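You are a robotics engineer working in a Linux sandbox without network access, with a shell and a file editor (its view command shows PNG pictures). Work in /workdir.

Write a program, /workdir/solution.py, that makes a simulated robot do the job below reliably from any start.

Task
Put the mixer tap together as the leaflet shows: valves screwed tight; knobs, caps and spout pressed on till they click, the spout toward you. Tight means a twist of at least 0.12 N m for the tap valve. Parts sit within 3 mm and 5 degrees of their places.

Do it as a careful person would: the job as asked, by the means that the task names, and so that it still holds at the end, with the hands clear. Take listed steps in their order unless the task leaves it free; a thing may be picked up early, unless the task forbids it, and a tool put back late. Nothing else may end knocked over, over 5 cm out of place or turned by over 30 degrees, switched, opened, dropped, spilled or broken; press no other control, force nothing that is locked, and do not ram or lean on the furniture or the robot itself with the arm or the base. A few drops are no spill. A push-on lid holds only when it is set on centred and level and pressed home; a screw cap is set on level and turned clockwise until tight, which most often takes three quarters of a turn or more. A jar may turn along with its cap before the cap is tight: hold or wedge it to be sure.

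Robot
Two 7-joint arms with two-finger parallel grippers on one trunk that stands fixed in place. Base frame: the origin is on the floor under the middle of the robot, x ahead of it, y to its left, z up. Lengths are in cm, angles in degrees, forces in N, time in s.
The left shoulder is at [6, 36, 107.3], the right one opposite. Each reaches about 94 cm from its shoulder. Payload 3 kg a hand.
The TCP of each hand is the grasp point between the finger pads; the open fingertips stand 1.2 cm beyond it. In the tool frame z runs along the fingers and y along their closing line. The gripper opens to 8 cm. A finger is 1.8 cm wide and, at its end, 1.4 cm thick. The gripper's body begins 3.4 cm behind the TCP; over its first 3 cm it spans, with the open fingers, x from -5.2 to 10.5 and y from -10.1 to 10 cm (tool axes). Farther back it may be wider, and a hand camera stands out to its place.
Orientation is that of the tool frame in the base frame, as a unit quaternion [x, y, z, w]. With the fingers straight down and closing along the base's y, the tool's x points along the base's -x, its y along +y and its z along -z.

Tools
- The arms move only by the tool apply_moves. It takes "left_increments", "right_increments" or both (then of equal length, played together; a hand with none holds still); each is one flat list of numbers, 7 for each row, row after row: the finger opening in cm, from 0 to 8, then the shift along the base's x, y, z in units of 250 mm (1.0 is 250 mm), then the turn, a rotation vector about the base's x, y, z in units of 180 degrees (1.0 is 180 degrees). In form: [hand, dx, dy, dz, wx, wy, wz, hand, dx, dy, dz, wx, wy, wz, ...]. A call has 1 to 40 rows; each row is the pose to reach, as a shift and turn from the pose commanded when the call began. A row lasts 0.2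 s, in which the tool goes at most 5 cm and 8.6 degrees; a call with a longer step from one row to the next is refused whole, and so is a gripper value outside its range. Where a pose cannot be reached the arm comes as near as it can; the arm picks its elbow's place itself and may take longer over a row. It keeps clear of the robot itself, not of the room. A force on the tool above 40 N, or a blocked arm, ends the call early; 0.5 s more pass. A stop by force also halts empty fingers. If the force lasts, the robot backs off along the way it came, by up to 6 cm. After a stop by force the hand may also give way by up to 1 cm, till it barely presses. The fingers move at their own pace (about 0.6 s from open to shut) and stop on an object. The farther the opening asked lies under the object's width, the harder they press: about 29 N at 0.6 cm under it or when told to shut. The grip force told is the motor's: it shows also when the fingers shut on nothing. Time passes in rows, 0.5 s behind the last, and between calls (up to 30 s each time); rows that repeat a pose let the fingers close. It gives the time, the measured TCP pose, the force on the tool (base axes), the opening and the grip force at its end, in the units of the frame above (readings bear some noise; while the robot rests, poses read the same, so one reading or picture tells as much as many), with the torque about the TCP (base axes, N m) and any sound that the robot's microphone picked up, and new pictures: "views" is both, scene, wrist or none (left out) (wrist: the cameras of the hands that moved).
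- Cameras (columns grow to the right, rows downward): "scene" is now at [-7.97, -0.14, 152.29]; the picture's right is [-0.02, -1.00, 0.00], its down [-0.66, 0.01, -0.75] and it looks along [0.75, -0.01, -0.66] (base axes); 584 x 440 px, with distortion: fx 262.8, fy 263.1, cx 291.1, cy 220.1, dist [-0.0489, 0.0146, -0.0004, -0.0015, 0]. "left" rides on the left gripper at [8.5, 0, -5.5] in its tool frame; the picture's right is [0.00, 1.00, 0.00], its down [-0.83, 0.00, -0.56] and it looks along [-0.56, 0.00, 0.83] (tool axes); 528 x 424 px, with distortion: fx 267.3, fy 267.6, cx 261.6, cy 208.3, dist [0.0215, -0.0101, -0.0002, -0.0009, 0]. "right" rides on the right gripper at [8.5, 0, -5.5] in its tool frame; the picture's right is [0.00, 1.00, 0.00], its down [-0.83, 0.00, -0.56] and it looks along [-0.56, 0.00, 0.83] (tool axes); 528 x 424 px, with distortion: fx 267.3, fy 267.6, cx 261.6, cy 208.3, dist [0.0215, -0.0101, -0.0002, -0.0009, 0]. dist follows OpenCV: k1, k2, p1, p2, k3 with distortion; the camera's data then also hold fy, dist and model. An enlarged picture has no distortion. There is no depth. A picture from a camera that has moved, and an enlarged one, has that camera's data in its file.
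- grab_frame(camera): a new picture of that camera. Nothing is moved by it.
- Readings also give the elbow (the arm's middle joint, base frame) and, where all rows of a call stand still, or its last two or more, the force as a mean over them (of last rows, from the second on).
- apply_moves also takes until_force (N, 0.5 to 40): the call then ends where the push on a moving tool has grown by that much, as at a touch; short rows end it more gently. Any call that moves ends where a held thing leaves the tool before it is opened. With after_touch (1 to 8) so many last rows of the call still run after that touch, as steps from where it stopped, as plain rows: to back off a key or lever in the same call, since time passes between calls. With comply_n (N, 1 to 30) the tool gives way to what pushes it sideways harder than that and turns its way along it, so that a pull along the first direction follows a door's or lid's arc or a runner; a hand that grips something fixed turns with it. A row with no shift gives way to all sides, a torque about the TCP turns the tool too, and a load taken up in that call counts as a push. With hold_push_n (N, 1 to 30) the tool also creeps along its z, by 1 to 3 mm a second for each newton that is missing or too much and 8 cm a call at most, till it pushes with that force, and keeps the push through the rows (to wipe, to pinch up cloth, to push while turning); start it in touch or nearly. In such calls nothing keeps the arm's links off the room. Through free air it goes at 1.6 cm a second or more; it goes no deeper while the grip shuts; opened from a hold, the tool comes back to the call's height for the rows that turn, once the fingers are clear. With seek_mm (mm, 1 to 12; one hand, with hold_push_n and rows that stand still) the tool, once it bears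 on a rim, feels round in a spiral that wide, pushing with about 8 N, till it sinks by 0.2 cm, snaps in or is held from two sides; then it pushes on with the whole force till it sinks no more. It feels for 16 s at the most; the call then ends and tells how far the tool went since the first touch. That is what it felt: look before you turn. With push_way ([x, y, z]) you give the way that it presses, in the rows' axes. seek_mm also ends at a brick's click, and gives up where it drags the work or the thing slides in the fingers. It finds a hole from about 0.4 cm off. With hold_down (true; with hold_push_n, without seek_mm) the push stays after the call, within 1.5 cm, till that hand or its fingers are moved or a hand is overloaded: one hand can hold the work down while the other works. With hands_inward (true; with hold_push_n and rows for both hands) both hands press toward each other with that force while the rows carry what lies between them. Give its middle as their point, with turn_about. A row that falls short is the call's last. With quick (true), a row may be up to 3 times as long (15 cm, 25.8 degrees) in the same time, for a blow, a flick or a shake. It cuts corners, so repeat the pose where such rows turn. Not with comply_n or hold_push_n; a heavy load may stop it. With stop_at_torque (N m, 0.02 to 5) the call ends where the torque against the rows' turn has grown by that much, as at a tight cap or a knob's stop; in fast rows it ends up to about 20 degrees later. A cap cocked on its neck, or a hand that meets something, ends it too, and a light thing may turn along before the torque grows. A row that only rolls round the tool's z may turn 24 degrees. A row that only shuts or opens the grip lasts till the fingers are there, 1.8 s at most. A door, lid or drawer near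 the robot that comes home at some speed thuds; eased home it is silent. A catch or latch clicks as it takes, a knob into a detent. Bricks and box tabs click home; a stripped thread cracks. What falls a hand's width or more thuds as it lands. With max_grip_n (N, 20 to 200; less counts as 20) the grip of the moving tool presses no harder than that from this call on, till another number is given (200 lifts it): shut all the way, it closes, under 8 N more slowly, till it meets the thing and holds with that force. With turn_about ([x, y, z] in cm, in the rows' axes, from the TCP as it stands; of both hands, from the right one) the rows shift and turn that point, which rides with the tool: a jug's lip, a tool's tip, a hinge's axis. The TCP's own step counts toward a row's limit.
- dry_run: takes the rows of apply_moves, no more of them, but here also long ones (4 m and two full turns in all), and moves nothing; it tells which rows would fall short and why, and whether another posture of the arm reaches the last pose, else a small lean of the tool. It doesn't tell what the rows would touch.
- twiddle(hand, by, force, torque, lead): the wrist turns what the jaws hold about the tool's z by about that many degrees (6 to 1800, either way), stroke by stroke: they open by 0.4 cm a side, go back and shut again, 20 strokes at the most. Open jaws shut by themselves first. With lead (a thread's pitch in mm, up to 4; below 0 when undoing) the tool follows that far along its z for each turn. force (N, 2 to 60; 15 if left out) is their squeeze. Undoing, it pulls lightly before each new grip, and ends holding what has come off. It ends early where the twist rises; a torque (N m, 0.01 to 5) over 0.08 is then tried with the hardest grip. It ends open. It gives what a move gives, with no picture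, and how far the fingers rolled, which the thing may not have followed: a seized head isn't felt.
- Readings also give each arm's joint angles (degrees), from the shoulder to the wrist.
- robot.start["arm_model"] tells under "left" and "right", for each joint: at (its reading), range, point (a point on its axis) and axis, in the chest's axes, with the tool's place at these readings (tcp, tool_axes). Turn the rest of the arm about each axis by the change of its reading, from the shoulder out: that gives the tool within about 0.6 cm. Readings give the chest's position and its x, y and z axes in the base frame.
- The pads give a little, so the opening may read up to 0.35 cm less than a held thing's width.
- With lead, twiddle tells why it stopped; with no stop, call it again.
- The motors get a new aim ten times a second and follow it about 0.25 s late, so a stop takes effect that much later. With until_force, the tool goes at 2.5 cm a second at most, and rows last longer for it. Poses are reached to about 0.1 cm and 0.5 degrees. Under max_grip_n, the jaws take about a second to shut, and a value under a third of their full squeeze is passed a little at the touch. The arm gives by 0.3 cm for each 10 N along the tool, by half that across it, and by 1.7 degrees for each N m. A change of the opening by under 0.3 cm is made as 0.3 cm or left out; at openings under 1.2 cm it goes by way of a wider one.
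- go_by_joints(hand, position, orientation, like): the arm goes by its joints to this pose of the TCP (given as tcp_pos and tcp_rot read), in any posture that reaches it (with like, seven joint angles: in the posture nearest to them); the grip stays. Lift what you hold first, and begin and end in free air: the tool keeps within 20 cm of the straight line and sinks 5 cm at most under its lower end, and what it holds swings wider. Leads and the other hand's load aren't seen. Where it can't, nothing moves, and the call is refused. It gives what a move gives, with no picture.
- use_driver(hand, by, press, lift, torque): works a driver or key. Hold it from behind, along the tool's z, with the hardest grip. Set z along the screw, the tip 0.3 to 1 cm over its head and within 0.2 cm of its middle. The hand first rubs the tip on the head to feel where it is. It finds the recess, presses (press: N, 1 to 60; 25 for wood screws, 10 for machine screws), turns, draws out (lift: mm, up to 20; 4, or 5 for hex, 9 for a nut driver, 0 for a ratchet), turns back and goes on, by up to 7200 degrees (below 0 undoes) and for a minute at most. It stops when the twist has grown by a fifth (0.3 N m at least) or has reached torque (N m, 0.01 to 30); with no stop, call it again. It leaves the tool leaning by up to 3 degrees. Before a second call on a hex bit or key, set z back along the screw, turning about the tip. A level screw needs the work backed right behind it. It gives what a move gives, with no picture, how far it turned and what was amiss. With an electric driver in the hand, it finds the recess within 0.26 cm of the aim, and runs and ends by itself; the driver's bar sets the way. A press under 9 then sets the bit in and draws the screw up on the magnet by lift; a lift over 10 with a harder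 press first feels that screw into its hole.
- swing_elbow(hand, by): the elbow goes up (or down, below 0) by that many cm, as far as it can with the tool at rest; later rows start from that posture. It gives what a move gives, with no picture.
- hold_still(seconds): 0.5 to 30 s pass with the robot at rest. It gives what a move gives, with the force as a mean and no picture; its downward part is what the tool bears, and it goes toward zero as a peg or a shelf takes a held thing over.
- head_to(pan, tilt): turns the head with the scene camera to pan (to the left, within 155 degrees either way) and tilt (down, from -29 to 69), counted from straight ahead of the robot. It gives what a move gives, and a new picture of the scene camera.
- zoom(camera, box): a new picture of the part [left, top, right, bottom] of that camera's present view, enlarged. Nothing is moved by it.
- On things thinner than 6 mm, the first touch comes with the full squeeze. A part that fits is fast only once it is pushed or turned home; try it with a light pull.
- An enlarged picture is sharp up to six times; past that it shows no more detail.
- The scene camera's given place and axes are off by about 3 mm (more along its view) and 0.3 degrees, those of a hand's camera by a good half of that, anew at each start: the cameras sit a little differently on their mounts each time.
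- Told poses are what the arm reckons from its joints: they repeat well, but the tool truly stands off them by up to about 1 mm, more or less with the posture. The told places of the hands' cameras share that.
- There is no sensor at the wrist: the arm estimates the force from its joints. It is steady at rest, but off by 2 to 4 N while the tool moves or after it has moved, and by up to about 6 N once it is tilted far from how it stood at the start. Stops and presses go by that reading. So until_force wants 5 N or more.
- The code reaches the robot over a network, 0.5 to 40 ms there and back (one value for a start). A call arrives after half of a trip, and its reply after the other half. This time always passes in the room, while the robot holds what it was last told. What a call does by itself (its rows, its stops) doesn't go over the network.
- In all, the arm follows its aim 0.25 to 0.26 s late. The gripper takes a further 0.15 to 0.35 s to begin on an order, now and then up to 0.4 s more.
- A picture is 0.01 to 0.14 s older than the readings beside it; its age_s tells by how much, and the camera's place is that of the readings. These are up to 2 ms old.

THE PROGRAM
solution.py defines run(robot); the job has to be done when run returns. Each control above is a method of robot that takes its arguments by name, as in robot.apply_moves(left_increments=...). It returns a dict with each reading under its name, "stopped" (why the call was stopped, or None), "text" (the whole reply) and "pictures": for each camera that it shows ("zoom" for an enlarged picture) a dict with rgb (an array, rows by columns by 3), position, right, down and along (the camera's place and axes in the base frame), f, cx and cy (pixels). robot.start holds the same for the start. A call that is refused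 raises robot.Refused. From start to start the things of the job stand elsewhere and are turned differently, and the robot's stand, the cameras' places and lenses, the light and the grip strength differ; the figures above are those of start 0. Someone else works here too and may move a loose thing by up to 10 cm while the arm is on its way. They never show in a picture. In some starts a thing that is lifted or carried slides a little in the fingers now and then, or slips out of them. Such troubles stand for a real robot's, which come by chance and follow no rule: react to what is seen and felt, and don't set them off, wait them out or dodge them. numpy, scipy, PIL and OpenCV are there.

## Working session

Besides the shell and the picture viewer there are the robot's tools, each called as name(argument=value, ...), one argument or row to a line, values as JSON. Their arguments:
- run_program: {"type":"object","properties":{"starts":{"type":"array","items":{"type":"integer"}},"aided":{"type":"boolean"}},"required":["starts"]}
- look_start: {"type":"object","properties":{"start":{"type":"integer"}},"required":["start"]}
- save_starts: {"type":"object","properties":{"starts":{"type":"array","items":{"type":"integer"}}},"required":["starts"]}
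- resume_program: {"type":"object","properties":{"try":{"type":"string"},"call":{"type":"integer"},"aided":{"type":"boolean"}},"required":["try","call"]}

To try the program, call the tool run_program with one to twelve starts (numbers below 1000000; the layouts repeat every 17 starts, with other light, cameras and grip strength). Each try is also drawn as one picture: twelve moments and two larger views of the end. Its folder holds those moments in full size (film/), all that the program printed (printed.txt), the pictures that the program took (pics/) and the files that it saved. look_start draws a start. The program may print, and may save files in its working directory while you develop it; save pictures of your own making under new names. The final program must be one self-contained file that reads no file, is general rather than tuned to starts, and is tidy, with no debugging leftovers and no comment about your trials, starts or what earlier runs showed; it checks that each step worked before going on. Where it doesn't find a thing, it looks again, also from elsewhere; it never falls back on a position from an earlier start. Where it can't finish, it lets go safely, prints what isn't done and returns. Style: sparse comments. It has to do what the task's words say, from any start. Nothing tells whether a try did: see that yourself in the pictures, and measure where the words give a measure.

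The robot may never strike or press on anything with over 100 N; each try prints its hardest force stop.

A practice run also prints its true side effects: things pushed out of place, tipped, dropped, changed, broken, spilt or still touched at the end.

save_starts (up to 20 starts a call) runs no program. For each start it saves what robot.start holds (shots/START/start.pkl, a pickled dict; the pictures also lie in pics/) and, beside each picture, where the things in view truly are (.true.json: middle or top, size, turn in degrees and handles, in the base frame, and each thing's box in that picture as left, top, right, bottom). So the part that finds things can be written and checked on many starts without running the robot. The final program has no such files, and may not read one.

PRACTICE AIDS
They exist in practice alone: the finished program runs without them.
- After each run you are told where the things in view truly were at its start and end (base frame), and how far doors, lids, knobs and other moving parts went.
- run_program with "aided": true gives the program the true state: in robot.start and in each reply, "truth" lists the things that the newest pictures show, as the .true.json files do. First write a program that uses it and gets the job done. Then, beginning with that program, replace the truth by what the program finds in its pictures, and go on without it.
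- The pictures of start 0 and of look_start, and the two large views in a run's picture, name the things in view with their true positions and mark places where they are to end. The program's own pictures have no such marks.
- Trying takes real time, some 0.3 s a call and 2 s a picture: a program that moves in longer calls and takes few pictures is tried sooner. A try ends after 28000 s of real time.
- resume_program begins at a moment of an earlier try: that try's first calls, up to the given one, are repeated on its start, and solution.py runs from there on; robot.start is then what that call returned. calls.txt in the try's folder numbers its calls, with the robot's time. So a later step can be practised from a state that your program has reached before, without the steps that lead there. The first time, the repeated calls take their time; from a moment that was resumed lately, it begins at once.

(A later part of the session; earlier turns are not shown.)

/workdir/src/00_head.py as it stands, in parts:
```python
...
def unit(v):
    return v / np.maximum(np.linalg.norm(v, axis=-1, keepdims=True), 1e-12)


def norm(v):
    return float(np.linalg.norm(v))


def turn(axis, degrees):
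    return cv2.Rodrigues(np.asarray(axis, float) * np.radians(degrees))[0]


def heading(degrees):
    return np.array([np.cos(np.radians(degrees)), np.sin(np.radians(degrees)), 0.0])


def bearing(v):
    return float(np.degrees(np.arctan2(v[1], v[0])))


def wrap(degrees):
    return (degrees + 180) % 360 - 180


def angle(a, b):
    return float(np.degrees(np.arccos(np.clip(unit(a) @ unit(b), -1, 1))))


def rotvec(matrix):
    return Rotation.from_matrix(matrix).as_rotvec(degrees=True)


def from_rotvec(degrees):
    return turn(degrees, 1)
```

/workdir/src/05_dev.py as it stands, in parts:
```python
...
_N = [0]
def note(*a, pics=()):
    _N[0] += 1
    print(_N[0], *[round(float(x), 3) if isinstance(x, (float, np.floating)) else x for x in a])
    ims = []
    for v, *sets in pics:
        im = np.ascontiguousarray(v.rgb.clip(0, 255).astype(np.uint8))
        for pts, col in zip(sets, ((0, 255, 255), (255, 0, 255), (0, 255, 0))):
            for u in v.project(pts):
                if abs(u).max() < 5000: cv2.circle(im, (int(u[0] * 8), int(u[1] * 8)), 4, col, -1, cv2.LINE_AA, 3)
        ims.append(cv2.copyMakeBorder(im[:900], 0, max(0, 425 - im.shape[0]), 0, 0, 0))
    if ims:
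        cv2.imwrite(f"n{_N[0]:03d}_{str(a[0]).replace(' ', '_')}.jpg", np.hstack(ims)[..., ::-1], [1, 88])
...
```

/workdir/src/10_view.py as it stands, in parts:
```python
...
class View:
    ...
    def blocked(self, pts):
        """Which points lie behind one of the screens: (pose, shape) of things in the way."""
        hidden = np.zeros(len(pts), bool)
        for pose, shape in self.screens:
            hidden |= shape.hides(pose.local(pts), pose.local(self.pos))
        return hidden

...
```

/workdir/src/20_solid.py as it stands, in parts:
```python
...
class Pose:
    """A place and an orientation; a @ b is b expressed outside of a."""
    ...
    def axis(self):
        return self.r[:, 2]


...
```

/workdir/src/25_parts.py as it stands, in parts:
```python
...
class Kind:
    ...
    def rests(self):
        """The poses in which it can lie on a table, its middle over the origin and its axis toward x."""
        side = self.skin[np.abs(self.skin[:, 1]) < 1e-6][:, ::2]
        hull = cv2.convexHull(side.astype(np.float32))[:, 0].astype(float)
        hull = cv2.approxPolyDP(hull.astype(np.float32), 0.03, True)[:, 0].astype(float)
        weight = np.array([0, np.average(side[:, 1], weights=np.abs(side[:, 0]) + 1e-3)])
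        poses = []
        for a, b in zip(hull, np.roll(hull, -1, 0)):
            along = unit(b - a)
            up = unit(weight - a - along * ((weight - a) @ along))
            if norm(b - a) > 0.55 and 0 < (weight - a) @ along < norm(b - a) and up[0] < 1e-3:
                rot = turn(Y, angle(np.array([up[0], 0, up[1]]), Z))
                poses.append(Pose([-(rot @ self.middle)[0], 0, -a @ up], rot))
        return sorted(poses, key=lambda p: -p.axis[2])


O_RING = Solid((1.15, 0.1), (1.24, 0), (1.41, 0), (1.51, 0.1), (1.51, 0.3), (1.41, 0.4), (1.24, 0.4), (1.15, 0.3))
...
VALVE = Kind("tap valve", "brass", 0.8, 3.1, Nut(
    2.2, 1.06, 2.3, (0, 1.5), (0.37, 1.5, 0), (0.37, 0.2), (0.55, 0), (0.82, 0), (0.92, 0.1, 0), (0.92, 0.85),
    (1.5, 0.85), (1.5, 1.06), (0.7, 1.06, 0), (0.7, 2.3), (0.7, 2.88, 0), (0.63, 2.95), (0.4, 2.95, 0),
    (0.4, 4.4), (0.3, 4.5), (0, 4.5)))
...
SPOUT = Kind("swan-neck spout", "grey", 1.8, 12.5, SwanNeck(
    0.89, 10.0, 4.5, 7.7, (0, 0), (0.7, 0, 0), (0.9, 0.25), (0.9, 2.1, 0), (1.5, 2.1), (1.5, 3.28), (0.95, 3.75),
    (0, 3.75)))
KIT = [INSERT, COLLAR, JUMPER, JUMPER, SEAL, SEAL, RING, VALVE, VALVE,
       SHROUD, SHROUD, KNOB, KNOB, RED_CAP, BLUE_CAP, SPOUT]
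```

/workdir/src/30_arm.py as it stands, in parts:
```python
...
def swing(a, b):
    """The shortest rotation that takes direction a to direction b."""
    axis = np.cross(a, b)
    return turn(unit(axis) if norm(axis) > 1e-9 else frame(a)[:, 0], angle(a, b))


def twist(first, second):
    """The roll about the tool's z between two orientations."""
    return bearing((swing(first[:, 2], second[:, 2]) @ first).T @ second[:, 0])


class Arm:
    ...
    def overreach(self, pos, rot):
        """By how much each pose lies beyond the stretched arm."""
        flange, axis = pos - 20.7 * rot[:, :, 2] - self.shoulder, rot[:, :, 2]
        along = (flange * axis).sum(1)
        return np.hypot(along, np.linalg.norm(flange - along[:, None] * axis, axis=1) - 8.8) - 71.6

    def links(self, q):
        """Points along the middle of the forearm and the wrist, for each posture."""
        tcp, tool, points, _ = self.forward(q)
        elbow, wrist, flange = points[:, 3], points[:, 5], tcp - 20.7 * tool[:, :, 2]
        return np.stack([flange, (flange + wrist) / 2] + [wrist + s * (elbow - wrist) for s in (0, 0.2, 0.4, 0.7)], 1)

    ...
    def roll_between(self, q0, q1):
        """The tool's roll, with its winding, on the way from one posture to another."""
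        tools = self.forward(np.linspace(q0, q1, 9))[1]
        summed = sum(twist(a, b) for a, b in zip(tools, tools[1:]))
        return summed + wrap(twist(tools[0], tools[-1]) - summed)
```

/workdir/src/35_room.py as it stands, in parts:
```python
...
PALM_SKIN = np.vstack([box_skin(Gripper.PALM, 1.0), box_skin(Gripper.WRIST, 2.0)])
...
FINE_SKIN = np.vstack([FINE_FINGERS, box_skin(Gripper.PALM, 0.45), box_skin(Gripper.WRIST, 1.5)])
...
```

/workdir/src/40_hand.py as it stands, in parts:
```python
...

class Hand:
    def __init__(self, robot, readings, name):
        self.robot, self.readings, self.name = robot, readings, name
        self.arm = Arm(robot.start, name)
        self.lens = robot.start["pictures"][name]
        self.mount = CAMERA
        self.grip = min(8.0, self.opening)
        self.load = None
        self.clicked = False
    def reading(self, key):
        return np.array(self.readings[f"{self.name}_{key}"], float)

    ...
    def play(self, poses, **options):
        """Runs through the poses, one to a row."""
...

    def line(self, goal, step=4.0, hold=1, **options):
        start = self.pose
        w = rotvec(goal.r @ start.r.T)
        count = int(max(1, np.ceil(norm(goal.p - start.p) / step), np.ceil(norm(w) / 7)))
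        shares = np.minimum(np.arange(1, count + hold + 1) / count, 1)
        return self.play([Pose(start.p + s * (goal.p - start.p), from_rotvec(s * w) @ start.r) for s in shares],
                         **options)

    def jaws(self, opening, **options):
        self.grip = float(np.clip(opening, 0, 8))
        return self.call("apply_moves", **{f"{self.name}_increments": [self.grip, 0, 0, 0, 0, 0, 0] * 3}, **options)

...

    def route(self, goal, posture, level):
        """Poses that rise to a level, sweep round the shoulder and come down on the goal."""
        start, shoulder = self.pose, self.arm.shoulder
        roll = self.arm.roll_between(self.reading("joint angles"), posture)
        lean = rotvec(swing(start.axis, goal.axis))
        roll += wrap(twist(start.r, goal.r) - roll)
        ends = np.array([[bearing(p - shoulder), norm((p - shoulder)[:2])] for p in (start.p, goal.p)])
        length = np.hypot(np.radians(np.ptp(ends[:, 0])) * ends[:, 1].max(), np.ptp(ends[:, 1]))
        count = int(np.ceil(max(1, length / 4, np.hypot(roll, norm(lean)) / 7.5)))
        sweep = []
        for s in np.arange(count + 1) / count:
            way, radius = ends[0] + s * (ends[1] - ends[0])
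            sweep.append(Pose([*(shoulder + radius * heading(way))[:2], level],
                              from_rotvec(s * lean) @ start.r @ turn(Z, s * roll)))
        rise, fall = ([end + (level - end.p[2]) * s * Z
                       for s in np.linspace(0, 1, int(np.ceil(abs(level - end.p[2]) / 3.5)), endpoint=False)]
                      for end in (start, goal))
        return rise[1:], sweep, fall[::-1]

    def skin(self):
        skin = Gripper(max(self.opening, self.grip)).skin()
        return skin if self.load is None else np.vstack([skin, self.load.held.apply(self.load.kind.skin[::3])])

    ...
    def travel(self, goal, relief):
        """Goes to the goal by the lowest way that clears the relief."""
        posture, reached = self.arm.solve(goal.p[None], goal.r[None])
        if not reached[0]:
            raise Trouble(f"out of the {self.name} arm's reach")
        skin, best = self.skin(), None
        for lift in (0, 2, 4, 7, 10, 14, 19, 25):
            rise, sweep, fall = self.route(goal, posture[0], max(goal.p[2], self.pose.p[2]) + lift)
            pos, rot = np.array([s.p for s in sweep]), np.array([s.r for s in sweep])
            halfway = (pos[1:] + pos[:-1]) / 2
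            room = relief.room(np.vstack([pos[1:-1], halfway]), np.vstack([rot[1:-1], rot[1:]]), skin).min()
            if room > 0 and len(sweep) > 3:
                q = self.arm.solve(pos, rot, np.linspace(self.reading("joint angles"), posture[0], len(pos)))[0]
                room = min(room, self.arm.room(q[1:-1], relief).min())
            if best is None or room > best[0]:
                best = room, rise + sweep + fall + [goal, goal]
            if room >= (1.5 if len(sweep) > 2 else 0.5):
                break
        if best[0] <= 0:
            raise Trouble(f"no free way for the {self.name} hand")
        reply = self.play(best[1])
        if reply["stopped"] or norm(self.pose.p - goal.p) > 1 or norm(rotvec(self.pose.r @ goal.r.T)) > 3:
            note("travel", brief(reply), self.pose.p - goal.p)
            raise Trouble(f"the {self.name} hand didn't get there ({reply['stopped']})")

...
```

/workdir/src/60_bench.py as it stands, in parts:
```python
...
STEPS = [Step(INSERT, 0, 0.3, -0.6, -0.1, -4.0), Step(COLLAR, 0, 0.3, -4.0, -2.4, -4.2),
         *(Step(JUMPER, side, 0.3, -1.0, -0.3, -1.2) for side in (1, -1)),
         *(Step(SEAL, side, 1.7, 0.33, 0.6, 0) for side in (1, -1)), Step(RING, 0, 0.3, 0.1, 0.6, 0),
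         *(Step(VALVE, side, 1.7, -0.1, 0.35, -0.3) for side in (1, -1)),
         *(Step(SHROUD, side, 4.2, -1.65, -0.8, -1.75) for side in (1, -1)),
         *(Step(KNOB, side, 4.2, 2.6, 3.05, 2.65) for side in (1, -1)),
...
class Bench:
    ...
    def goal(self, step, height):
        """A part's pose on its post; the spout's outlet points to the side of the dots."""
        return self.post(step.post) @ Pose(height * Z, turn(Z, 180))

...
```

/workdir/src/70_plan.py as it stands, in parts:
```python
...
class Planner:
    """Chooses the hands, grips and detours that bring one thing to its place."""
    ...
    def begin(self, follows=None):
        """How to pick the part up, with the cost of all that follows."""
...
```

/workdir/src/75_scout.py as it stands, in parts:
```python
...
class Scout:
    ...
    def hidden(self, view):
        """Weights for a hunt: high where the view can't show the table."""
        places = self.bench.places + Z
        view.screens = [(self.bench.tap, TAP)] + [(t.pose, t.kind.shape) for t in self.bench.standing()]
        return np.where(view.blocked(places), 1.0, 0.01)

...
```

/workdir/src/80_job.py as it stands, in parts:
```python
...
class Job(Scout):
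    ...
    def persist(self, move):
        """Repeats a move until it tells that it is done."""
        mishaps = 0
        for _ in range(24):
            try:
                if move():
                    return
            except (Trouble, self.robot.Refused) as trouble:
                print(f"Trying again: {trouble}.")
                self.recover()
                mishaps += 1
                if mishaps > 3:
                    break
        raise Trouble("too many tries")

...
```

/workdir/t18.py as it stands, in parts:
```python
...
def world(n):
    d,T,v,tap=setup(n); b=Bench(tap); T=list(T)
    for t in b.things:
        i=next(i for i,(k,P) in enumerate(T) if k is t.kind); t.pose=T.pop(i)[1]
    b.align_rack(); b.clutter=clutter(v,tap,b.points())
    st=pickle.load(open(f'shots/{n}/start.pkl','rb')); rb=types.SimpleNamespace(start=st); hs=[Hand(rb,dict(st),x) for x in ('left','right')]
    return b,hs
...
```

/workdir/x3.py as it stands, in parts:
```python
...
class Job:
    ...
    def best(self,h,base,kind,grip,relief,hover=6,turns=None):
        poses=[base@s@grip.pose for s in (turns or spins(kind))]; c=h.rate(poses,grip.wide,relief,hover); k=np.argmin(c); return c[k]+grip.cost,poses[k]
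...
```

```bash
cd /workdir && python - <<'EOF'
import re
def sub(f, a, b, n=1):
    s = open(f).read()
    assert s.count(a) >= 1, (f, a)
    open(f, 'w').write(s.replace(a, b) if n == 0 else s.replace(a, b, n))

sub('src/05_dev.py', "    print(_N[0], *[round(float(x), 3) if isinstance(x, (float, np.floating)) else x for x in a])",
    "    with open('notes.txt', 'a') as f: print(_N[0], *[round(float(x), 3) if isinstance(x, (float, np.floating)) else x for x in a], file=f)")

# rests of the valve: on a flat of the hexagon
sub('src/20_solid.py', '''    def skin(self):
        """Points all over the surface."""''', '''    def section(self):
        """The corners of the narrowest cut through the axis."""
        return np.vstack([self.profile, self.profile * [-1, 1]])

    def skin(self):
        """Points all over the surface."""''')
sub('src/20_solid.py', '''    def skin(self):
        corner, (low, high)''', '''    def section(self):
        return np.vstack([super().section(), list(itertools.product((-self.flats / 2, self.flats / 2), self.span))])

    def skin(self):
        corner, (low, high)''')
sub('src/25_parts.py', '''        side = self.skin[np.abs(self.skin[:, 1]) < 1e-6][:, ::2]
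        hull = cv2.convexHull(side.astype(np.float32))[:, 0].astype(float)
        hull = cv2.approxPolyDP(hull.astype(np.float32), 0.03, True)[:, 0].astype(float)
        weight = np.array([0, np.average(side[:, 1], weights=np.abs(side[:, 0]) + 1e-3)])
''', '''        hull = cv2.approxPolyDP(cv2.convexHull(self.shape.section().astype(np.float32)), 0.03, True)[:, 0].astype(float)
        weight = np.array([0, np.average(self.skin[:, 2], weights=np.hypot(*self.skin[:, :2].T))])
''')

sub('src/30_arm.py', '''    def links(self, q):''', '''    def within_reach(self, pose, lowest):
        """The pose, lowered and drawn in as far as it takes to reach it."""
        spots = pose.p - np.outer(np.arange(0, max(pose.p[2] - lowest, 0) + 0.01, 0.5), Z)
        over = self.overreach(spots, np.tile(pose.r, (len(spots), 1, 1)))
        k = np.argmax(over <= max(over.min(), -1.5))
        return Pose(spots[k] - 1.2 * max(over[k], 0) * unit((pose.p - self.shoulder) * [1, 1, 0]), pose.r)

    def links(self, q):''')

sub('src/40_hand.py', '''class Hand:''', '''def rows_through(poses, step):
    """Poses no more than a row apart along straight lines through the given ones."""
    rows = []
    for a, b in zip(poses, poses[1:]):
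        w = rotvec(b.r @ a.r.T)
        count = int(np.ceil(max(1, norm(b.p - a.p) / step, norm(w) / 7.6)))
        rows += [Pose(a.p + s * (b.p - a.p), from_rotvec(s * w) @ a.r) for s in np.arange(1, count + 1) / count]
    return rows


class Hand:''')
s = open('src/40_hand.py').read()
a = s.index("    def line(self"); b = s.index("    def jaws(self")
s = s[:a] + '''    def line(self, goal, step=4.0, hold=1, **options):
        return self.play(rows_through([self.pose, goal], step) + [goal] * hold, **options)

''' + s[b:]
a = s.index("    def route(self"); b = s.index("    def skin(self")
s = s[:a] + '''    def route(self, goal, posture, level):
        """Poses that sweep round the shoulder at a level, from over the hand to over the goal."""
        start, shoulder = self.pose, self.arm.shoulder
        roll = self.arm.roll_between(self.reading("joint angles"), posture)
        lean = rotvec(swing(start.axis, goal.axis))
        roll += wrap(twist(start.r, goal.r) - roll)
        ends = np.array([[bearing(p - shoulder), norm((p - shoulder)[:2]), p[2]] for p in (start.p, goal.p)])
        length = np.hypot(np.radians(np.ptp(ends[:, 0])) * ends[:, 1].max(), np.ptp(ends[:, 1]))
        sweep = []
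        for s in np.linspace(0, 1, 1 + int(np.ceil(max(1, length / 3.8, np.hypot(roll, norm(lean)) / 7.4)))):
            way, radius, lowest = ends[0] + s * (ends[1] - ends[0])
            pose = Pose([*(shoulder + radius * heading(way))[:2], level], from_rotvec(s * lean) @ start.r @ turn(Z, s * roll))
            sweep.append(self.arm.within_reach(pose, lowest))
        return sweep

''' + s[b:]
s = s.replace("rise, sweep, fall = self.route(", "sweep = self.route(")
s = s.replace("best = room, rise + sweep + fall + [goal, goal]", "best = room, sweep")
s = s.replace("reply = self.play(best[1])", "reply = self.play(rows_through([self.pose, *best[1], goal, goal], 4.2))")
open('src/40_hand.py', 'w').write(s)

sub('src/75_scout.py', '''        return np.where(view.blocked(places), 1.0, 0.01)''', '''        weights = np.where(view.blocked(places), 1.0, 0.01)
        racked = [t for t in self.bench.things if t.loose and (t.kind.shape is O_RING or t.kind is SPOUT)]
        known = [t.pose.p for t in racked if t.pose]
        if 0 < len(known) < len(racked):
            weights += 3.0 * (np.linalg.norm(places - np.mean(known, 0), axis=1) < 9)
        return weights''')
sub('src/80_job.py', '''                print(f"Trying again: {trouble}.")''', '''                print(f"Trying again: {trouble}.")
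                note("TROUBLE", trouble)''')
EOF
cat build.sh dev.py t16.py t18.py sh.py; python - <<'EOF'
exec(open('/workdir/dev.py').read())
for k in set(KIT)-{SPOUT}: print(k.name, [(round(angle(r.axis,Z),1), r.p.round(2).tolist()) for r in k.rests()])
EOF
```

```text
#!/bin/bash
# build.sh [extra files]: solution.py = src + extra
cd /workdir; for f in src/*.py "$@"; do cat $f; echo; echo; done > solution.py; python -c "import ast;ast.parse(open('/workdir/solution.py').read())"
import glob,pickle,json,sys,time
for _f in sorted(glob.glob('/workdir/src/*.py')): exec(compile(open(_f).read(),_f,'exec'))
from PIL import Image
np.set_printoptions(precision=3,suppress=True,linewidth=170)
def overlay(v,pts,sc=1,col=(0,255,255),im=None):
    if im is None: im=np.ascontiguousarray(cv2.resize(v.rgb,None,fx=sc,fy=sc,interpolation=cv2.INTER_CUBIC).clip(0,255).astype(np.uint8))
    for u in v.project(pts):
        u=(u+.5)*sc-.5
        if abs(u).max()<5000: cv2.circle(im,(int(u[0]*8),int(u[1]*8)),5,col,-1,cv2.LINE_AA,3)
    return im
def sheet(ims,nc,out='/workdir/tmp/a.png',labels=None):
    w=max(i.shape[1] for i in ims);h=max(i.shape[0] for i in ims)
    W=np.zeros((h*((len(ims)+nc-1)//nc),w*nc,3),np.uint8)
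    for k,i in enumerate(ims):
        i=np.ascontiguousarray(i.astype(np.uint8))
        if labels: cv2.putText(i,str(labels[k]),(3,14),0,.45,(255,255,0),1,cv2.LINE_AA)
        W[h*(k//nc):h*(k//nc)+i.shape[0],w*(k%nc):w*(k%nc)+i.shape[1]]=i
    Image.fromarray(W).save(out)
def loadpic(f):
    d=json.load(open(f[:-4]+'.json')); d['rgb']=np.array(Image.open(f).convert('RGB')); return d
from t12 import *
import os
def setup(n):
    d=pickle.load(open(f'sv/{n}.pkl','rb')); T=true_things(d['truth']); v=panorama(d['scene'])
    f=f'tmp/tap{n}.pkl'
    if os.path.exists(f): p,r,sh=pickle.load(open(f,'rb')); tap=Pose(p,r)
    else:
        tap=find_tap(v); tap=Pose(v.on_level(v.project(tap.p+6*Z),80)-6*Z,tap.r); _,seen=refine([v],TAP,tap,[3,3,0,0,0,3],reaches=(4,3,2))
        H=[View(d[h][0]) for h in ('left','right')]
        _,tap=search(H,TAP,[seen],grid(1.5,1.5,0,step=.1),.1); s,tap=refine(H,TAP,tap,[3,3,0,0,0,3],reaches=(3,2)); sh=tap.p-seen.p
        pickle.dump((tap.p,tap.r,sh),open(f,'wb'))
    v.pos=v.pos+sh; v.screens=[(tap,TAP)]
    return d,T,v,tap
if __name__=='__main__':
  for n in [int(a) for a in sys.argv[1:]] or range(17):
    d,T,v,tap=setup(n); t0=time.time(); spots=tap.apply(grid(22,44,0,step=.39)); out=[]; FF={k:find_parts(v,k,spots) for k in dict.fromkeys(KIT)}; ALL=sum(FF.values(),[])
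    for k in dict.fromkeys(KIT):
        F=FF[k]; tr=[P for kk,P in T if kk is k]; s=k.name.split()[-1][:4]+':'
        hit=set()
        for sc,P in F:
            e=[norm(P.p-Q.p) for Q in tr]; i=int(np.argmin(e))
            if e[i]<1: s+=f' {sc:.2f}'+(f'(e{e[i]:.1f})' if e[i]>.45 else '')+(f'(a{angle(P.r[:,0],tr[i].r[:,0]):.0f})' if k is SPOUT else ''); hit.add(i)
            elif sc>.3 and not any(sc<s2 and norm((P.p-P2.p)[:2])<4 for s2,P2 in ALL):
                near=[kk.name.split()[-1][:3] for kk,Q in T if norm((Q.p-P.p)[:2])<3.5]; s+=f' F{sc:.2f}{near[0] if near else tap.local(P.p)[:2].round().astype(int)}'
        s+=' MISS'*(len(tr)-len(hit)); out.append(s)
    print(n,'|'.join(out),round(time.time()-t0),flush=True)
from t16 import *
import types
note=lambda *a,**k:None
def world(n):
    d,T,v,tap=setup(n); b=Bench(tap); T=list(T)
    for t in b.things:
        i=next(i for i,(k,P) in enumerate(T) if k is t.kind); t.pose=T.pop(i)[1]
    b.align_rack(); b.clutter=clutter(v,tap,b.points())
    st=pickle.load(open(f'shots/{n}/start.pkl','rb')); rb=types.SimpleNamespace(start=st); hs=[Hand(rb,dict(st),x) for x in ('left','right')]
    return b,hs
if __name__=='__main__':
  for n in [int(a) for a in sys.argv[1:]]:
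    b,hs=world(n); out=[]; t0=time.time()
    for s in STEPS:
        c=[(Planner(b,hs,s,t),t) for t in b.things if t.kind is s.kind and t.loose]; c=[(p.begin(),p,t) for p,t in c]; w,p,t=min(c,key=lambda x:x[0].cost)
        txt=f'{s.kind.name.split()[-1][:4]}:{w.cost:.0f}'
        if w.hand:
            o=p.onward(w.hand,w.grip); txt+=f'{w.hand.name[0]}{w.grip.tilt:.0f}'+{'fit':'','hand over':'H','set down':'R',None:'?'}[o.action]
            if o.action=='hand over':
                t.held=w.grip.pose.inverse(); w.hand.load=t; m=p.meetings(w.hand,o); w.hand.load=None; t.held=None; txt+=f'{len(m)}'
        out.append(txt); t.step=s; t.pose=b.goal(s,s.home)
    print(n,' '.join(out),round(time.time()-t0),flush=True)
import sys,glob,cv2,numpy as np
# sh.py run n n n ... : sheet of noted pictures
run=sorted(glob.glob(f'/workdir/runs/{sys.argv[1]}*'))[0]; ims=[]
sc=float([a[2:] for a in sys.argv if a.startswith('s=')][0]) if any(a.startswith('s=') for a in sys.argv) else .7
for a in sys.argv[2:]:
    if a.startswith('s='): continue
    fs=sorted(glob.glob(f'{run}/n{int(a):03d}_*.jpg')) if a.isdigit() else [f for k in range(int(a.split('-')[0]),int(a.split('-')[1])+1) for f in glob.glob(f'{run}/n{k:03d}_*.jpg')] if a[0].isdigit() else sorted(glob.glob(f'{run}/n*{a}*.jpg'))
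    for f in fs:
        im=cv2.imread(f); n=max(1,round(im.shape[1]/540)); w=im.shape[1]//n
        for k in range(n):
            t=cv2.resize(im[:,k*w:(k+1)*w],(int(528*sc),int(425*sc)),interpolation=cv2.INTER_AREA); cv2.putText(t,f.split('/')[-1][1:-4],(3,13),0,.45,(0,255,255),1,cv2.LINE_AA); ims.append(t)
nc=min(len(ims),max(1,int(1600/(528*sc))))
while len(ims)%nc: ims.append(0*ims[0])
cv2.imwrite('/workdir/tmp/a.png',np.vstack([np.hstack(ims[i:i+nc]) for i in range(0,len(ims),nc)]))
tap knob [(0.0, [-0.0, 0.0, 0.0]), (90.0, [-1.55, 0.0, 2.15]), (180.0, [-0.0, 0.0, 3.1])]
red index cap [(0.0, [-0.0, 0.0, 0.0]), (58.9, [-0.64, 0.0, 0.76]), (90.0, [-0.75, 0.0, 1.3]), (180.0, [-0.0, 0.0, 1.5])]
flow insert [(0.0, [-0.0, 0.0, 0.0]), (90.0, [-0.8, 0.0, 0.88]), (180.0, [-0.0, 0.0, 1.6])]
valve shroud [(0.0, [-0.0, 0.0, 0.0]), (91.7, [-2.1, 0.0, 2.1]), (180.0, [-0.0, 0.0, 4.2])]
valve seal [(0.0, [-0.0, 0.0, 0.0]), (180.0, [-0.0, 0.0, 0.4])]
washer jumper [(0.0, [-0.0, 0.0, 0.0]), (104.3, [-1.41, 0.0, 0.99])]
blue index cap [(0.0, [-0.0, 0.0, 0.0]), (58.9, [-0.64, 0.0, 0.76]), (90.0, [-0.75, 0.0, 1.3]), (180.0, [-0.0, 0.0, 1.5])]
spout ring [(0.0, [-0.0, 0.0, 0.0]), (180.0, [-0.0, 0.0, 0.4])]
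tap valve [(0.0, [-0.0, 0.0, 0.0]), (51.3, [-1.76, 0.0, 0.64]), (108.2, [-2.14, 0.0, 1.76]), (180.0, [-0.0, 0.0, 4.5])]
spout collar [(0.0, [-0.0, 0.0, 0.0]), (90.0, [-0.65, 0.0, 2.3]), (180.0, [-0.0, 0.0, 1.3])]
```

```bash
cd /workdir && (python t16.py 0 1 2 3 4 5 6 7 8 > tmp/o1.txt & python t16.py 9 10 11 12 13 14 15 16 > tmp/o2.txt; wait); cat tmp/o1.txt tmp/o2.txt | sed -E 's/^([0-9]+) .*(valv:[^|]*).*/\1 \2/' ; ./build.sh
```

```text
0 valv: 0.57 0.51
1 valv: 0.48 0.31
2 valv: 0.57 0.53
3 valv: 0.65 0.49
4 valv: 0.41 0.38
5 valv: 0.54 0.27
6 valv: 0.47(e0.6) 0.31
7 valv: 0.51 0.40
8 valv: 0.58 0.37
9 valv: 0.56 0.45
10 valv: 0.41 0.17
11 valv: 0.55 0.43
12 valv: 0.47 0.46
13 valv: 0.59 0.44
14 valv: 0.48 MISS
15 valv: 0.58 0.53
16 valv: 0.39 0.37
```

run_program(
  starts=[0,1,6,8],
  aided=true,
)

```text
start 0: the program did not end by itself; ended at 185 s after 72 calls; force stops 0; side effects: mixer rose is still touched; picture: runs/027_start0/film.png
truly, at the start (base frame, cm): valve seal middle [70.4, -23.0, 76.4], turned 173.0 degrees; valve seal middle [75.4, -23.7, 76.4], turned 173.0 degrees; spout ring middle [80.3, -24.3, 76.4], turned 173.0 degrees; spout collar middle [64.7, 3.5, 74.6], turned 126.0 degrees; flow insert middle [58.4, -8.1, 74.8], turned 17.0 degrees; washer jumper middle [63.8, 12.3, 75.4], turned 37.0 degrees; valve shroud middle [85.7, 23.3, 76.1], turned 55.0 degrees; washer jumper middle [81.6, -10.1, 75.4], turned 25.0 degrees; valve shroud middle [86.2, 4.7, 76.1], turned 147.0 degrees; tap valve middle [64.1, -5.1, 75.1], turned 39.0 degrees; tap knob middle [72.8, 27.3, 75.5], turned 81.0 degrees; red index cap middle [90.0, 29.7, 74.8], turned 1.0 degrees; tap valve middle [69.9, -4.3, 75.1], turned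 -83.0 degrees; tap knob middle [64.4, 23.3, 75.5], turned -144.0 degrees; blue index cap middle [69.7, -11.2, 74.8], turned -70.0 degrees; swan-neck spout middle [89.6, -25.5, 83.1], turned 83.0 degrees
truly, at the end (base frame, cm): spout collar middle [76.0, 5.0, 86.9], turned 157.0 degrees; flow insert middle [75.9, 5.0, 80.6], turned 46.0 degrees; washer jumper middle [63.8, 12.3, 75.4], turned 37.0 degrees; valve shroud middle [85.7, 23.3, 76.1], turned 55.0 degrees; washer jumper middle [81.6, -10.1, 75.4], turned 25.0 degrees; valve shroud middle [86.2, 4.7, 76.1], turned 147.0 degrees; tap valve middle [64.1, -5.1, 75.1], turned 39.0 degrees; tap knob middle [72.8, 27.3, 75.5], turned 81.0 degrees; red index cap middle [90.0, 29.7, 74.8], turned 1.0 degrees; tap valve middle [61.0, -22.2, 75.1], turned -92.0 degrees; tap knob middle [64.4, 23.3, 75.5], turned -144.0 degrees; blue index cap middle [69.7, -11.2, 74.8], turned -70.0 degrees; swan-neck spout middle [89.6, -25.5, 83.1], turned 83.0 degrees; leaflet middle [106.9, 8.7, 87.3], turned -83.0 degrees; parts board middle [78.2, -24.0, 75.7], turned -97.0 degrees; drip dish middle [70.5, 47.5, 74.7], turned 180.0 degrees

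start 1: the program ran to its end; ended at 910 s after 385 calls; force stops 0; side effects: none; picture: runs/027_start1/film.png
truly, at the start (base frame, cm): valve seal middle [42.0, 0.1, 76.4], turned 130.0 degrees; valve seal middle [45.2, -3.8, 76.4], turned 130.0 degrees; spout ring middle [48.4, -7.6, 76.4], turned 130.0 degrees; spout collar middle [75.6, 37.1, 74.6], turned 81.0 degrees; flow insert middle [59.5, 28.4, 74.8], turned -46.0 degrees; washer jumper middle [48.4, 20.5, 75.4], turned 71.0 degrees; valve shroud middle [81.1, 21.7, 76.1], turned 27.0 degrees; washer jumper middle [45.9, 13.3, 75.4], turned 34.0 degrees; valve shroud middle [62.9, 4.8, 76.1], turned -102.0 degrees; tap valve middle [72.3, 13.2, 75.1], turned 175.0 degrees; tap knob middle [84.4, 30.6, 75.5], turned -158.0 degrees; red index cap middle [81.2, 43.6, 74.8], turned 61.0 degrees; tap valve middle [57.8, 34.7, 75.1], turned 139.0 degrees; tap knob middle [76.2, 51.5, 75.5], turned -109.0 degrees; blue index cap middle [36.2, 7.2, 74.8], turned 101.0 degrees; swan-neck spout middle [54.4, -14.7, 83.1], turned 40.0 degrees
truly, at the end (base frame, cm): valve seal middle [59.0, 15.1, 81.6], turned 159.0 degrees; spout ring middle [64.3, 20.5, 84.0], turned -139.0 degrees; spout collar middle [64.3, 20.5, 80.2], turned 111.0 degrees; flow insert middle [64.3, 20.5, 80.6], turned -32.0 degrees; washer jumper middle [59.0, 15.1, 81.6], turned 40.0 degrees; valve shroud middle [69.8, 25.9, 81.7], turned -4.0 degrees; washer jumper middle [69.7, 25.9, 81.6], turned 63.0 degrees; valve shroud middle [58.9, 15.1, 81.7], turned -73.0 degrees; tap valve middle [59.0, 15.1, 83.3], turned -105.0 degrees; tap knob middle [69.7, 25.9, 85.5], turned -128.0 degrees; red index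 cap middle [69.7, 25.9, 87.3], turned 50.0 degrees; tap valve middle [69.7, 25.9, 83.3], turned -143.0 degrees; tap knob middle [59.0, 15.1, 85.5], turned -94.0 degrees; blue index cap middle [59.0, 15.1, 87.3], turned 146.0 degrees; swan-neck spout middle [61.3, 23.5, 90.0], turned -134.0 degrees; leaflet middle [70.8, -58.1, 87.3], turned 45.0 degrees
The tap is assembled.

start 6: the program ran to its end; ended at 324 s after 130 calls; force stops 0; side effects: mixer seal red is still touched; picture: runs/027_start6/film.png
truly, at the start (base frame, cm): valve seal middle [70.6, -24.1, 76.4], turned 171.0 degrees; valve seal middle [75.5, -24.8, 76.4], turned 171.0 degrees; spout ring middle [80.5, -25.6, 76.4], turned 171.0 degrees; spout collar middle [83.1, -14.3, 74.6], turned 142.0 degrees; flow insert middle [58.9, 46.6, 74.8], turned -135.0 degrees; washer jumper middle [66.7, 15.3, 75.4], turned -30.0 degrees; valve shroud middle [67.0, 25.6, 76.1], turned -11.0 degrees; washer jumper middle [62.5, -4.7, 75.4], turned 142.0 degrees; valve shroud middle [87.6, -5.1, 76.1], turned 109.0 degrees; tap valve middle [83.7, 35.3, 75.1], turned 43.0 degrees; tap knob middle [73.0, 32.6, 75.5], turned 157.0 degrees; red index cap middle [86.6, 22.4, 74.8], turned 174.0 degrees; tap valve middle [62.3, 7.7, 75.1], turned -136.0 degrees; tap knob middle [79.9, 24.2, 75.5], turned 142.0 degrees; blue index cap middle [55.3, -4.7, 74.7], turned -144.0 degrees; swan-neck spout middle [89.6, -27.0, 83.1], turned 81.0 degrees
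truly, at the end (base frame, cm): valve seal middle [38.1, -57.9, 110.1], turned 135.0 degrees; spout ring middle [80.5, -24.8, 76.4], turned 176.0 degrees; spout collar middle [76.1, 5.0, 80.2], turned 141.0 degrees; flow insert middle [76.0, 4.9, 80.6], turned -150.0 degrees; washer jumper middle [76.0, -2.7, 81.6], turned -15.0 degrees; valve shroud middle [67.0, 25.6, 76.1], turned -11.0 degrees; washer jumper middle [75.9, 12.6, 81.6], turned 172.0 degrees; valve shroud middle [87.6, -5.1, 76.1], turned 109.0 degrees; tap valve middle [83.7, 35.3, 75.1], turned 43.0 degrees; tap knob middle [73.0, 32.6, 75.5], turned 157.0 degrees; red index cap middle [86.6, 22.4, 74.8], turned 174.0 degrees; tap valve middle [62.3, 7.7, 75.1], turned -136.0 degrees; tap knob middle [79.9, 24.2, 75.5], turned 142.0 degrees; blue index cap middle [55.3, -4.7, 74.7], turned -144.0 degrees; swan-neck spout middle [89.7, -25.4, 83.1], turned 86.0 degrees; igniter button cap middle [61.0, 65.6, 75.6], turned 180.0 degrees
Trying again: the left hand didn't get there (None).
Trying again: the left hand didn't get there (None).
Trying again: the left hand didn't get there (None).
Trying again: the left hand didn't get there (None).
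Stopped: too many tries.

start 8: the program ran to its end; ended at 857 s after 379 calls; force stops 0; side effects: none; picture: runs/027_start8/film.png
truly, at the start (base frame, cm): valve seal middle [61.1, -34.2, 76.4], turned 179.0 degrees; valve seal middle [66.1, -34.3, 76.4], turned 179.0 degrees; spout ring middle [71.1, -34.3, 76.4], turned 179.0 degrees; spout collar middle [58.3, -11.6, 74.6], turned 160.0 degrees; flow insert middle [74.6, 21.2, 74.8], turned -151.0 degrees; washer jumper middle [81.6, 13.5, 75.4], turned -175.0 degrees; valve shroud middle [88.2, 8.6, 76.1], turned 31.0 degrees; washer jumper middle [68.5, -11.8, 75.4], turned 102.0 degrees; valve shroud middle [65.9, -4.9, 76.1], turned -112.0 degrees; tap valve middle [67.3, 24.8, 75.1], turned 115.0 degrees; tap knob middle [89.0, 23.5, 75.5], turned 6.0 degrees; red index cap middle [58.6, 28.6, 74.8], turned -81.0 degrees; tap valve middle [61.0, -24.9, 75.1], turned -54.0 degrees; tap knob middle [72.2, 15.4, 75.5], turned -106.0 degrees; blue index cap middle [89.3, -10.0, 74.8], turned -38.0 degrees; swan-neck spout middle [80.4, -34.5, 83.1], turned 89.0 degrees
truly, at the end (base frame, cm): spout ring middle [76.0, -5.0, 84.0], turned 162.0 degrees; spout collar middle [76.1, -5.1, 80.2], turned 131.0 degrees; flow insert middle [76.0, -5.1, 80.6], turned 180.0 degrees; washer jumper middle [76.1, 2.6, 81.6], turned -175.0 degrees; valve shroud middle [76.0, -12.6, 81.7], turned 46.0 degrees; washer jumper middle [76.0, -12.6, 81.6], turned 87.0 degrees; valve shroud middle [76.0, 2.6, 81.7], turned -52.0 degrees; tap valve middle [76.0, -12.6, 83.3], turned -1.0 degrees; tap knob middle [76.0, -12.6, 85.5], turned -69.0 degrees; red index cap middle [76.0,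 2.6, 87.3], turned -64.0 degrees; tap knob middle [76.0, 2.6, 85.5], turned -90.0 degrees; blue index cap middle [76.0, -12.6, 87.3], turned -25.0 degrees; swan-neck spout middle [71.7, -5.1, 90.0], turned -89.0 degrees; battery middle [61.0, 64.2, 76.5], turned 180.0 degrees; igniter button cap middle [61.0, 55.6, 75.6], turned 180.0 degrees; hob knob middle [61.2, 45.2, 75.2], turned -110.0 degrees
The tap is assembled.
```

```bash
cd /workdir; ls runs/027_start0 | head -30; tail -20 runs/027_start0/printed.txt | cut -c1-200; tail -12 runs/027_start0/notes.txt | cut -c1-240; tail -5 runs/027_start0/calls.txt | cut -c1-200; echo; tail -26 runs/027_start6/notes.txt | cut -c1-260
```

```text
calls.txt
film
film.png
n001_mount.jpg
n002_mount.jpg
n003_tap.jpg
n020_survey.jpg
n026_sight.jpg
n031_sight.jpg
n041_sight.jpg
n045_held.jpg
n046_mark.jpg
n049_green.jpg
n051_sight.jpg
notes.txt
pics
printed.txt
solution.py
43 grip 1.67 1.76 29.2
44 onward fit 0.022
45 held flow insert 1.67 [-0.018  0.     1.918] 0.707 [-0.055 -0.002  1.904] [-0.004  0.    -1.   ] 0.73 [-0.016 -0.     1.869] [-0.002  0.    -1.   ] TRUE d[-0.07 -0.06 -0.07] tilt 0
46 mark 0.6 [0.032 0.04  0.02 ]
47 near [ 0.026 -0.04   0.91 ]
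48 in [] [-0.064  0.03  -0.31 ] -0.343 [-0.2 -0.7  2.1] TRUE d[-0.09 -0.02  0.  ] tilt 0
49 green 1.0 TRUE d[-0.16  0.01 -0.01] tilt 0
50 plan spout collar 10.383 left 0.0 False t=169 real=251 cpu=102
51 sight spout collar 0.651 [64.816  3.447 74.08 ] [ 0.039 -0.097  0.078] [-0. -0.  1.] TRUE d[-0.12  0.05 -0.13] tilt 0
52 down [-0.006 -0.017  0.04 ] [1.5 2. ] [0.9 0.7 2.2]
53 grip 4.51 4.6 28.7
54 onward fit 6.014
68 178.2 s apply_moves
69 179.7 s apply_moves
70 180.8 s apply_moves
71 181.9 s apply_moves
72 184.8 s apply_moves

65 mark 0.52 [0.118 0.145 0.048]
66 near [-0.03   0.033  0.906]
67 in [] [ 0.04  -0.037 -1.024] -1.0 [-0.8 -0.7  2. ] TRUE d[-0.21 -0.12 -0.  ] tilt 0
68 after washer jumper 0.501 [ 0.044 -0.045 -1.302] [-0.012 -0.002  1.   ] TRUE d[-0.2  -0.11  0.07] tilt 0
69 seated True True False
70 plan valve seal 11.274 right 0.0 False t=213 real=286 cpu=89
71 sight valve seal 0.55 [ 70.642 -24.145  76.224] [-0.146 -0.042  0.047] [-0. -0.  1.] TRUE d[-0.04  0.05 -0.02] tilt 0
72 down [-0.002 -0.005 -0.084] [1.   0.75] [-1.2 -1.5  1.2]
73 grip 1.3 3.02 30.8
74 onward hand over 52.285
75 meet [ 61.053 -11.579  85.979] [-0.354 -0.612 -0.707] [-0.354 -0.612  0.707]
76 held valve seal 1.27 [0.    0.    1.146] 0.316 [-0.163 -0.002  1.144] [ 0.006 -0.001 -1.   ] 0.395 [-0.587 -0.009  1.452] [ 0.052 -0.004 -0.999] TRUE d[-0.1   0.01  0.18] tilt 44
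77 travel ['left hand out of reach, approached as far as the arm can: row 25 (row 25: the arm would meet the other arm; short by 3.6 cm and 2.0 degrees)'] [ 1.258  7.091 16.549]
78 TROUBLE the left hand didn't get there (None)
79 onward hand over 52.285
80 meet [ 61.053 -11.579  85.979] [-0.433 -0.75  -0.5  ] [-0.25  -0.433  0.866]
81 held valve seal 1.27 [-0.163  0.     1.144] 0.355 [-0.17  -0.01   1.143] [ 0.01  -0.002 -1.   ] 0.444 [-0.68  -0.012  1.506] [ 0.075 -0.002 -0.997] TRUE d[-0.08  0.06  0.24] tilt 59
82 travel ['left hand out of reach, approached as far as the arm can: row 26 (row 26: the arm would meet the other arm; short by 2.0 cm and 0.0 degrees)'] [ 0.038 -0.052 17.194]
83 TROUBLE the left hand didn't get there (None)
84 travel ['left hand out of reach, approached as far as the arm can: row 2 (row 2: the arm would meet the other arm; short by 3.5 cm and 3.0 degrees)'] [ 30.9  -55.97   1.25]
85 TROUBLE the left hand didn't get there (None)
86 onward hand over 52.28
87 meet [64.058 -1.081 85.979] [-0.    -0.707 -0.707] [-0.    -0.707  0.707]
88 held valve seal 1.27 [-0.17   0.     1.143] 0.327 [-0.163  0.001  1.142] [ 0.014 -0.001 -1.   ] 0.422 [-0.743 -0.011  1.55 ] [ 0.084 -0.004 -0.996] TRUE d[-0.09  0.01  0.16] tilt 44
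89 travel ['left hand out of reach, approached as far as the arm can: row 22 (row 22: the arm would meet the other arm; short by 1.5 cm and 0.0 degrees)'] [ 0.046 -0.035 13.842]
90 TROUBLE the left hand didn't get there (None)
```

View /workdir/runs/027_start1/film.png

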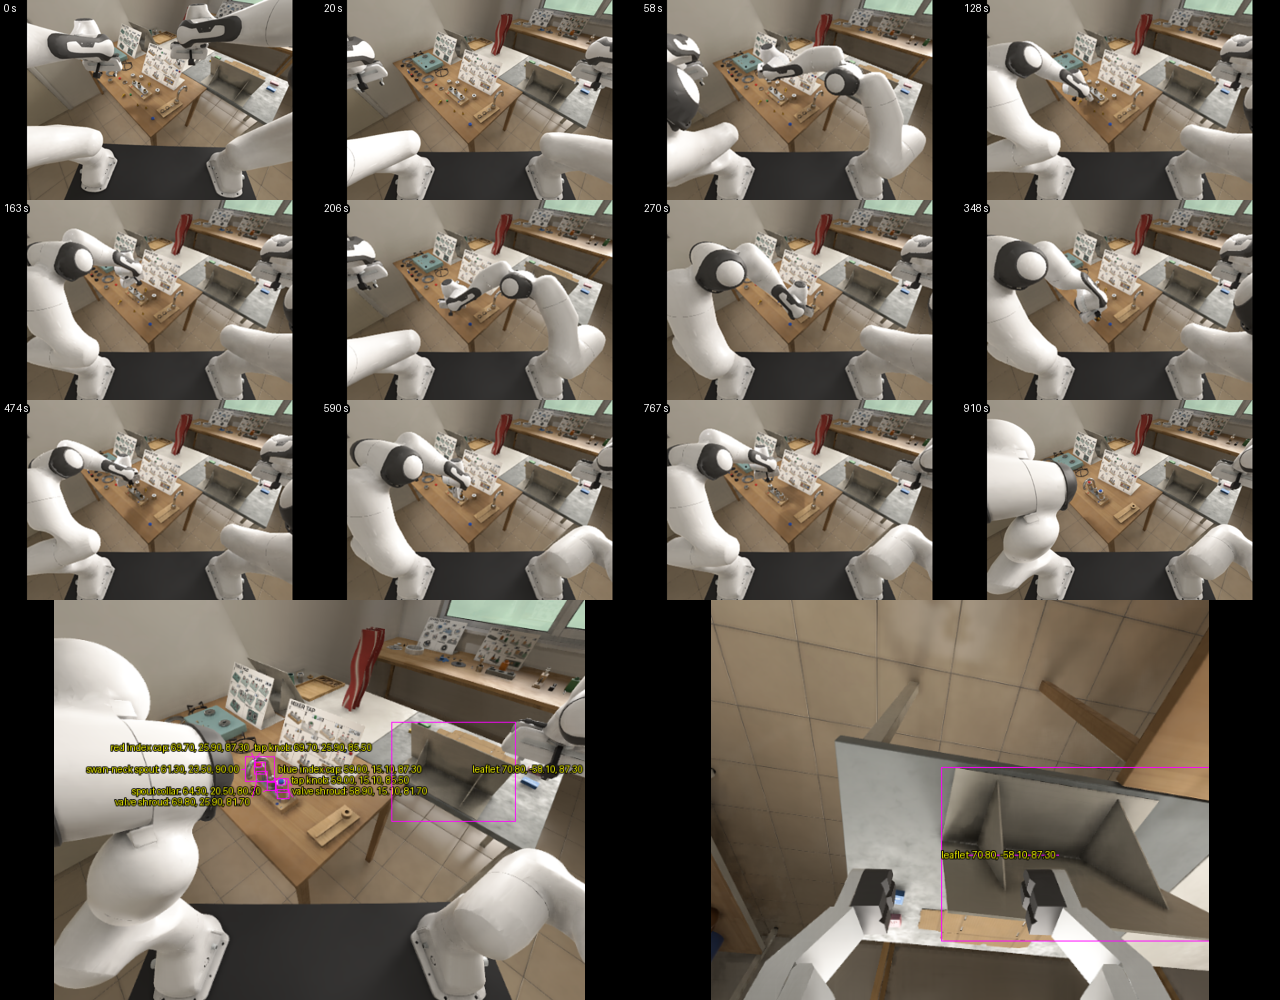

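```bash
cd /workdir && free -m; cat /sys/fs/cgroup/memory.max /sys/fs/cgroup/memory.peak /sys/fs/cgroup/memory.events 2>/dev/null; dmesg 2>/dev/null | tail -5; cat > tmp/m.py <<'EOF'
import sys; sys.path.insert(0,'/workdir')
from t18 import *
import resource
rss=lambda: resource.getrusage(0).ru_maxrss//1024
print(len(FINE_SKIN), len(PALM_SKIN), rss())
b,hs=world(0); print(rss())
t=[t for t in b.things if t.kind is VALVE][1]
t0=time.time(); p=Planner(b,hs,STEPS[7],t); p.begin(); print(rss(), time.time()-t0)
for i in range(10):
    p=Planner(b,hs,STEPS[0],b.things[0]); p.begin(); print(rss(), end=' ')
EOF
python tmp/m.py; sed -n 1,45p runs/027_start0/notes.txt | cut -c1-200 | grep -v found
```

```text
               total        used        free      shared  buff/cache   available
Mem:            3984         334        3624          13         245        3650
Swap:              0           0           0
6064 1406 85
506
633 7.808928728103638
633 633 633 697 816 935 1053 1172 1291 1409 1 mount left [ 0.278 -0.13   0.02  -0.045 -0.    -0.057]
2 mount right [ 0.031  0.013  0.161 -0.025 -0.    -0.028]
3 tap 0.418 [76.244  5.528 73.602] [76.024  4.953 74.006] -0.023 [array([76.031,  4.925, 74.073]), array([76.012,  4.97 , 73.943])]
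20 survey []
21 later tap valve 2.647 2.647
22 later tap valve inf inf
23 wedged left 16.08 [363.47  -12.884  -0.34   -0.789   0.9     0.015] 5.561
24 wedged right 16.208 [  4.852 -12.432  -0.071  -0.833  -0.744   0.255] 5.544
25 aside tap valve 42.991
26 sight tap valve 0.396 [69.667 -2.206 75.808] [ 0.09  -0.135  0.047] [ 0.138 -0.94  -0.313] TRUE d[-0.08  0.02 -0.  ] tilt 108
27 replan [0.375 0.5  ]
28 wedged left 15.846 [364.739 -13.244  -0.034  -0.773   0.285   0.183] 5.553
29 wedged right 15.802 [364.946 -13.069  -0.275  -0.743   0.258   0.108] 5.559
30 aside tap valve 43.022
31 sight tap valve 0.39 [69.625 -2.211 75.824] [-0.043 -0.006  0.016] [ 0.139 -0.94  -0.313] TRUE d[-0.04  0.03 -0.02] tilt 108
32 down [-0.039 -0.055 -0.041] [0.5 0.5] [ 2.1  2.  -0.1]
33 grip 4.49 4.788 28.5
34 later valve shroud 0.429 0.429
35 later valve shroud 30.462 30.545
36 later tap knob 0.175 0.175
37 later tap knob 0.242 0.242
38 later red index cap 6.256 6.256
39 later blue index cap 0.276 0.276
40 plan flow insert 0.03 left 0.0 False t=143 real=232 cpu=99
41 sight flow insert 0.774 [58.4   -8.196 74.042] [-0.036 -0.125  0.037] [-0.  0.  1.] TRUE d[-0.    0.1  -0.04] tilt 0
42 down [-0.01  -0.014 -0.082] [3. 3.] [ 1.1  0.  -1.1]
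43 grip 1.67 1.76 29.2
44 onward fit 0.022
45 held flow insert 1.67 [-0.018  0.     1.918] 0.707 [-0.055 -0.002  1.904] [-0.004  0.    -1.   ] 0.73 [-0.016 -0.     1.869] [-0.002  0.    -1.   ] TRUE d[-0.07 -0.06 -0.07] tilt 0
```

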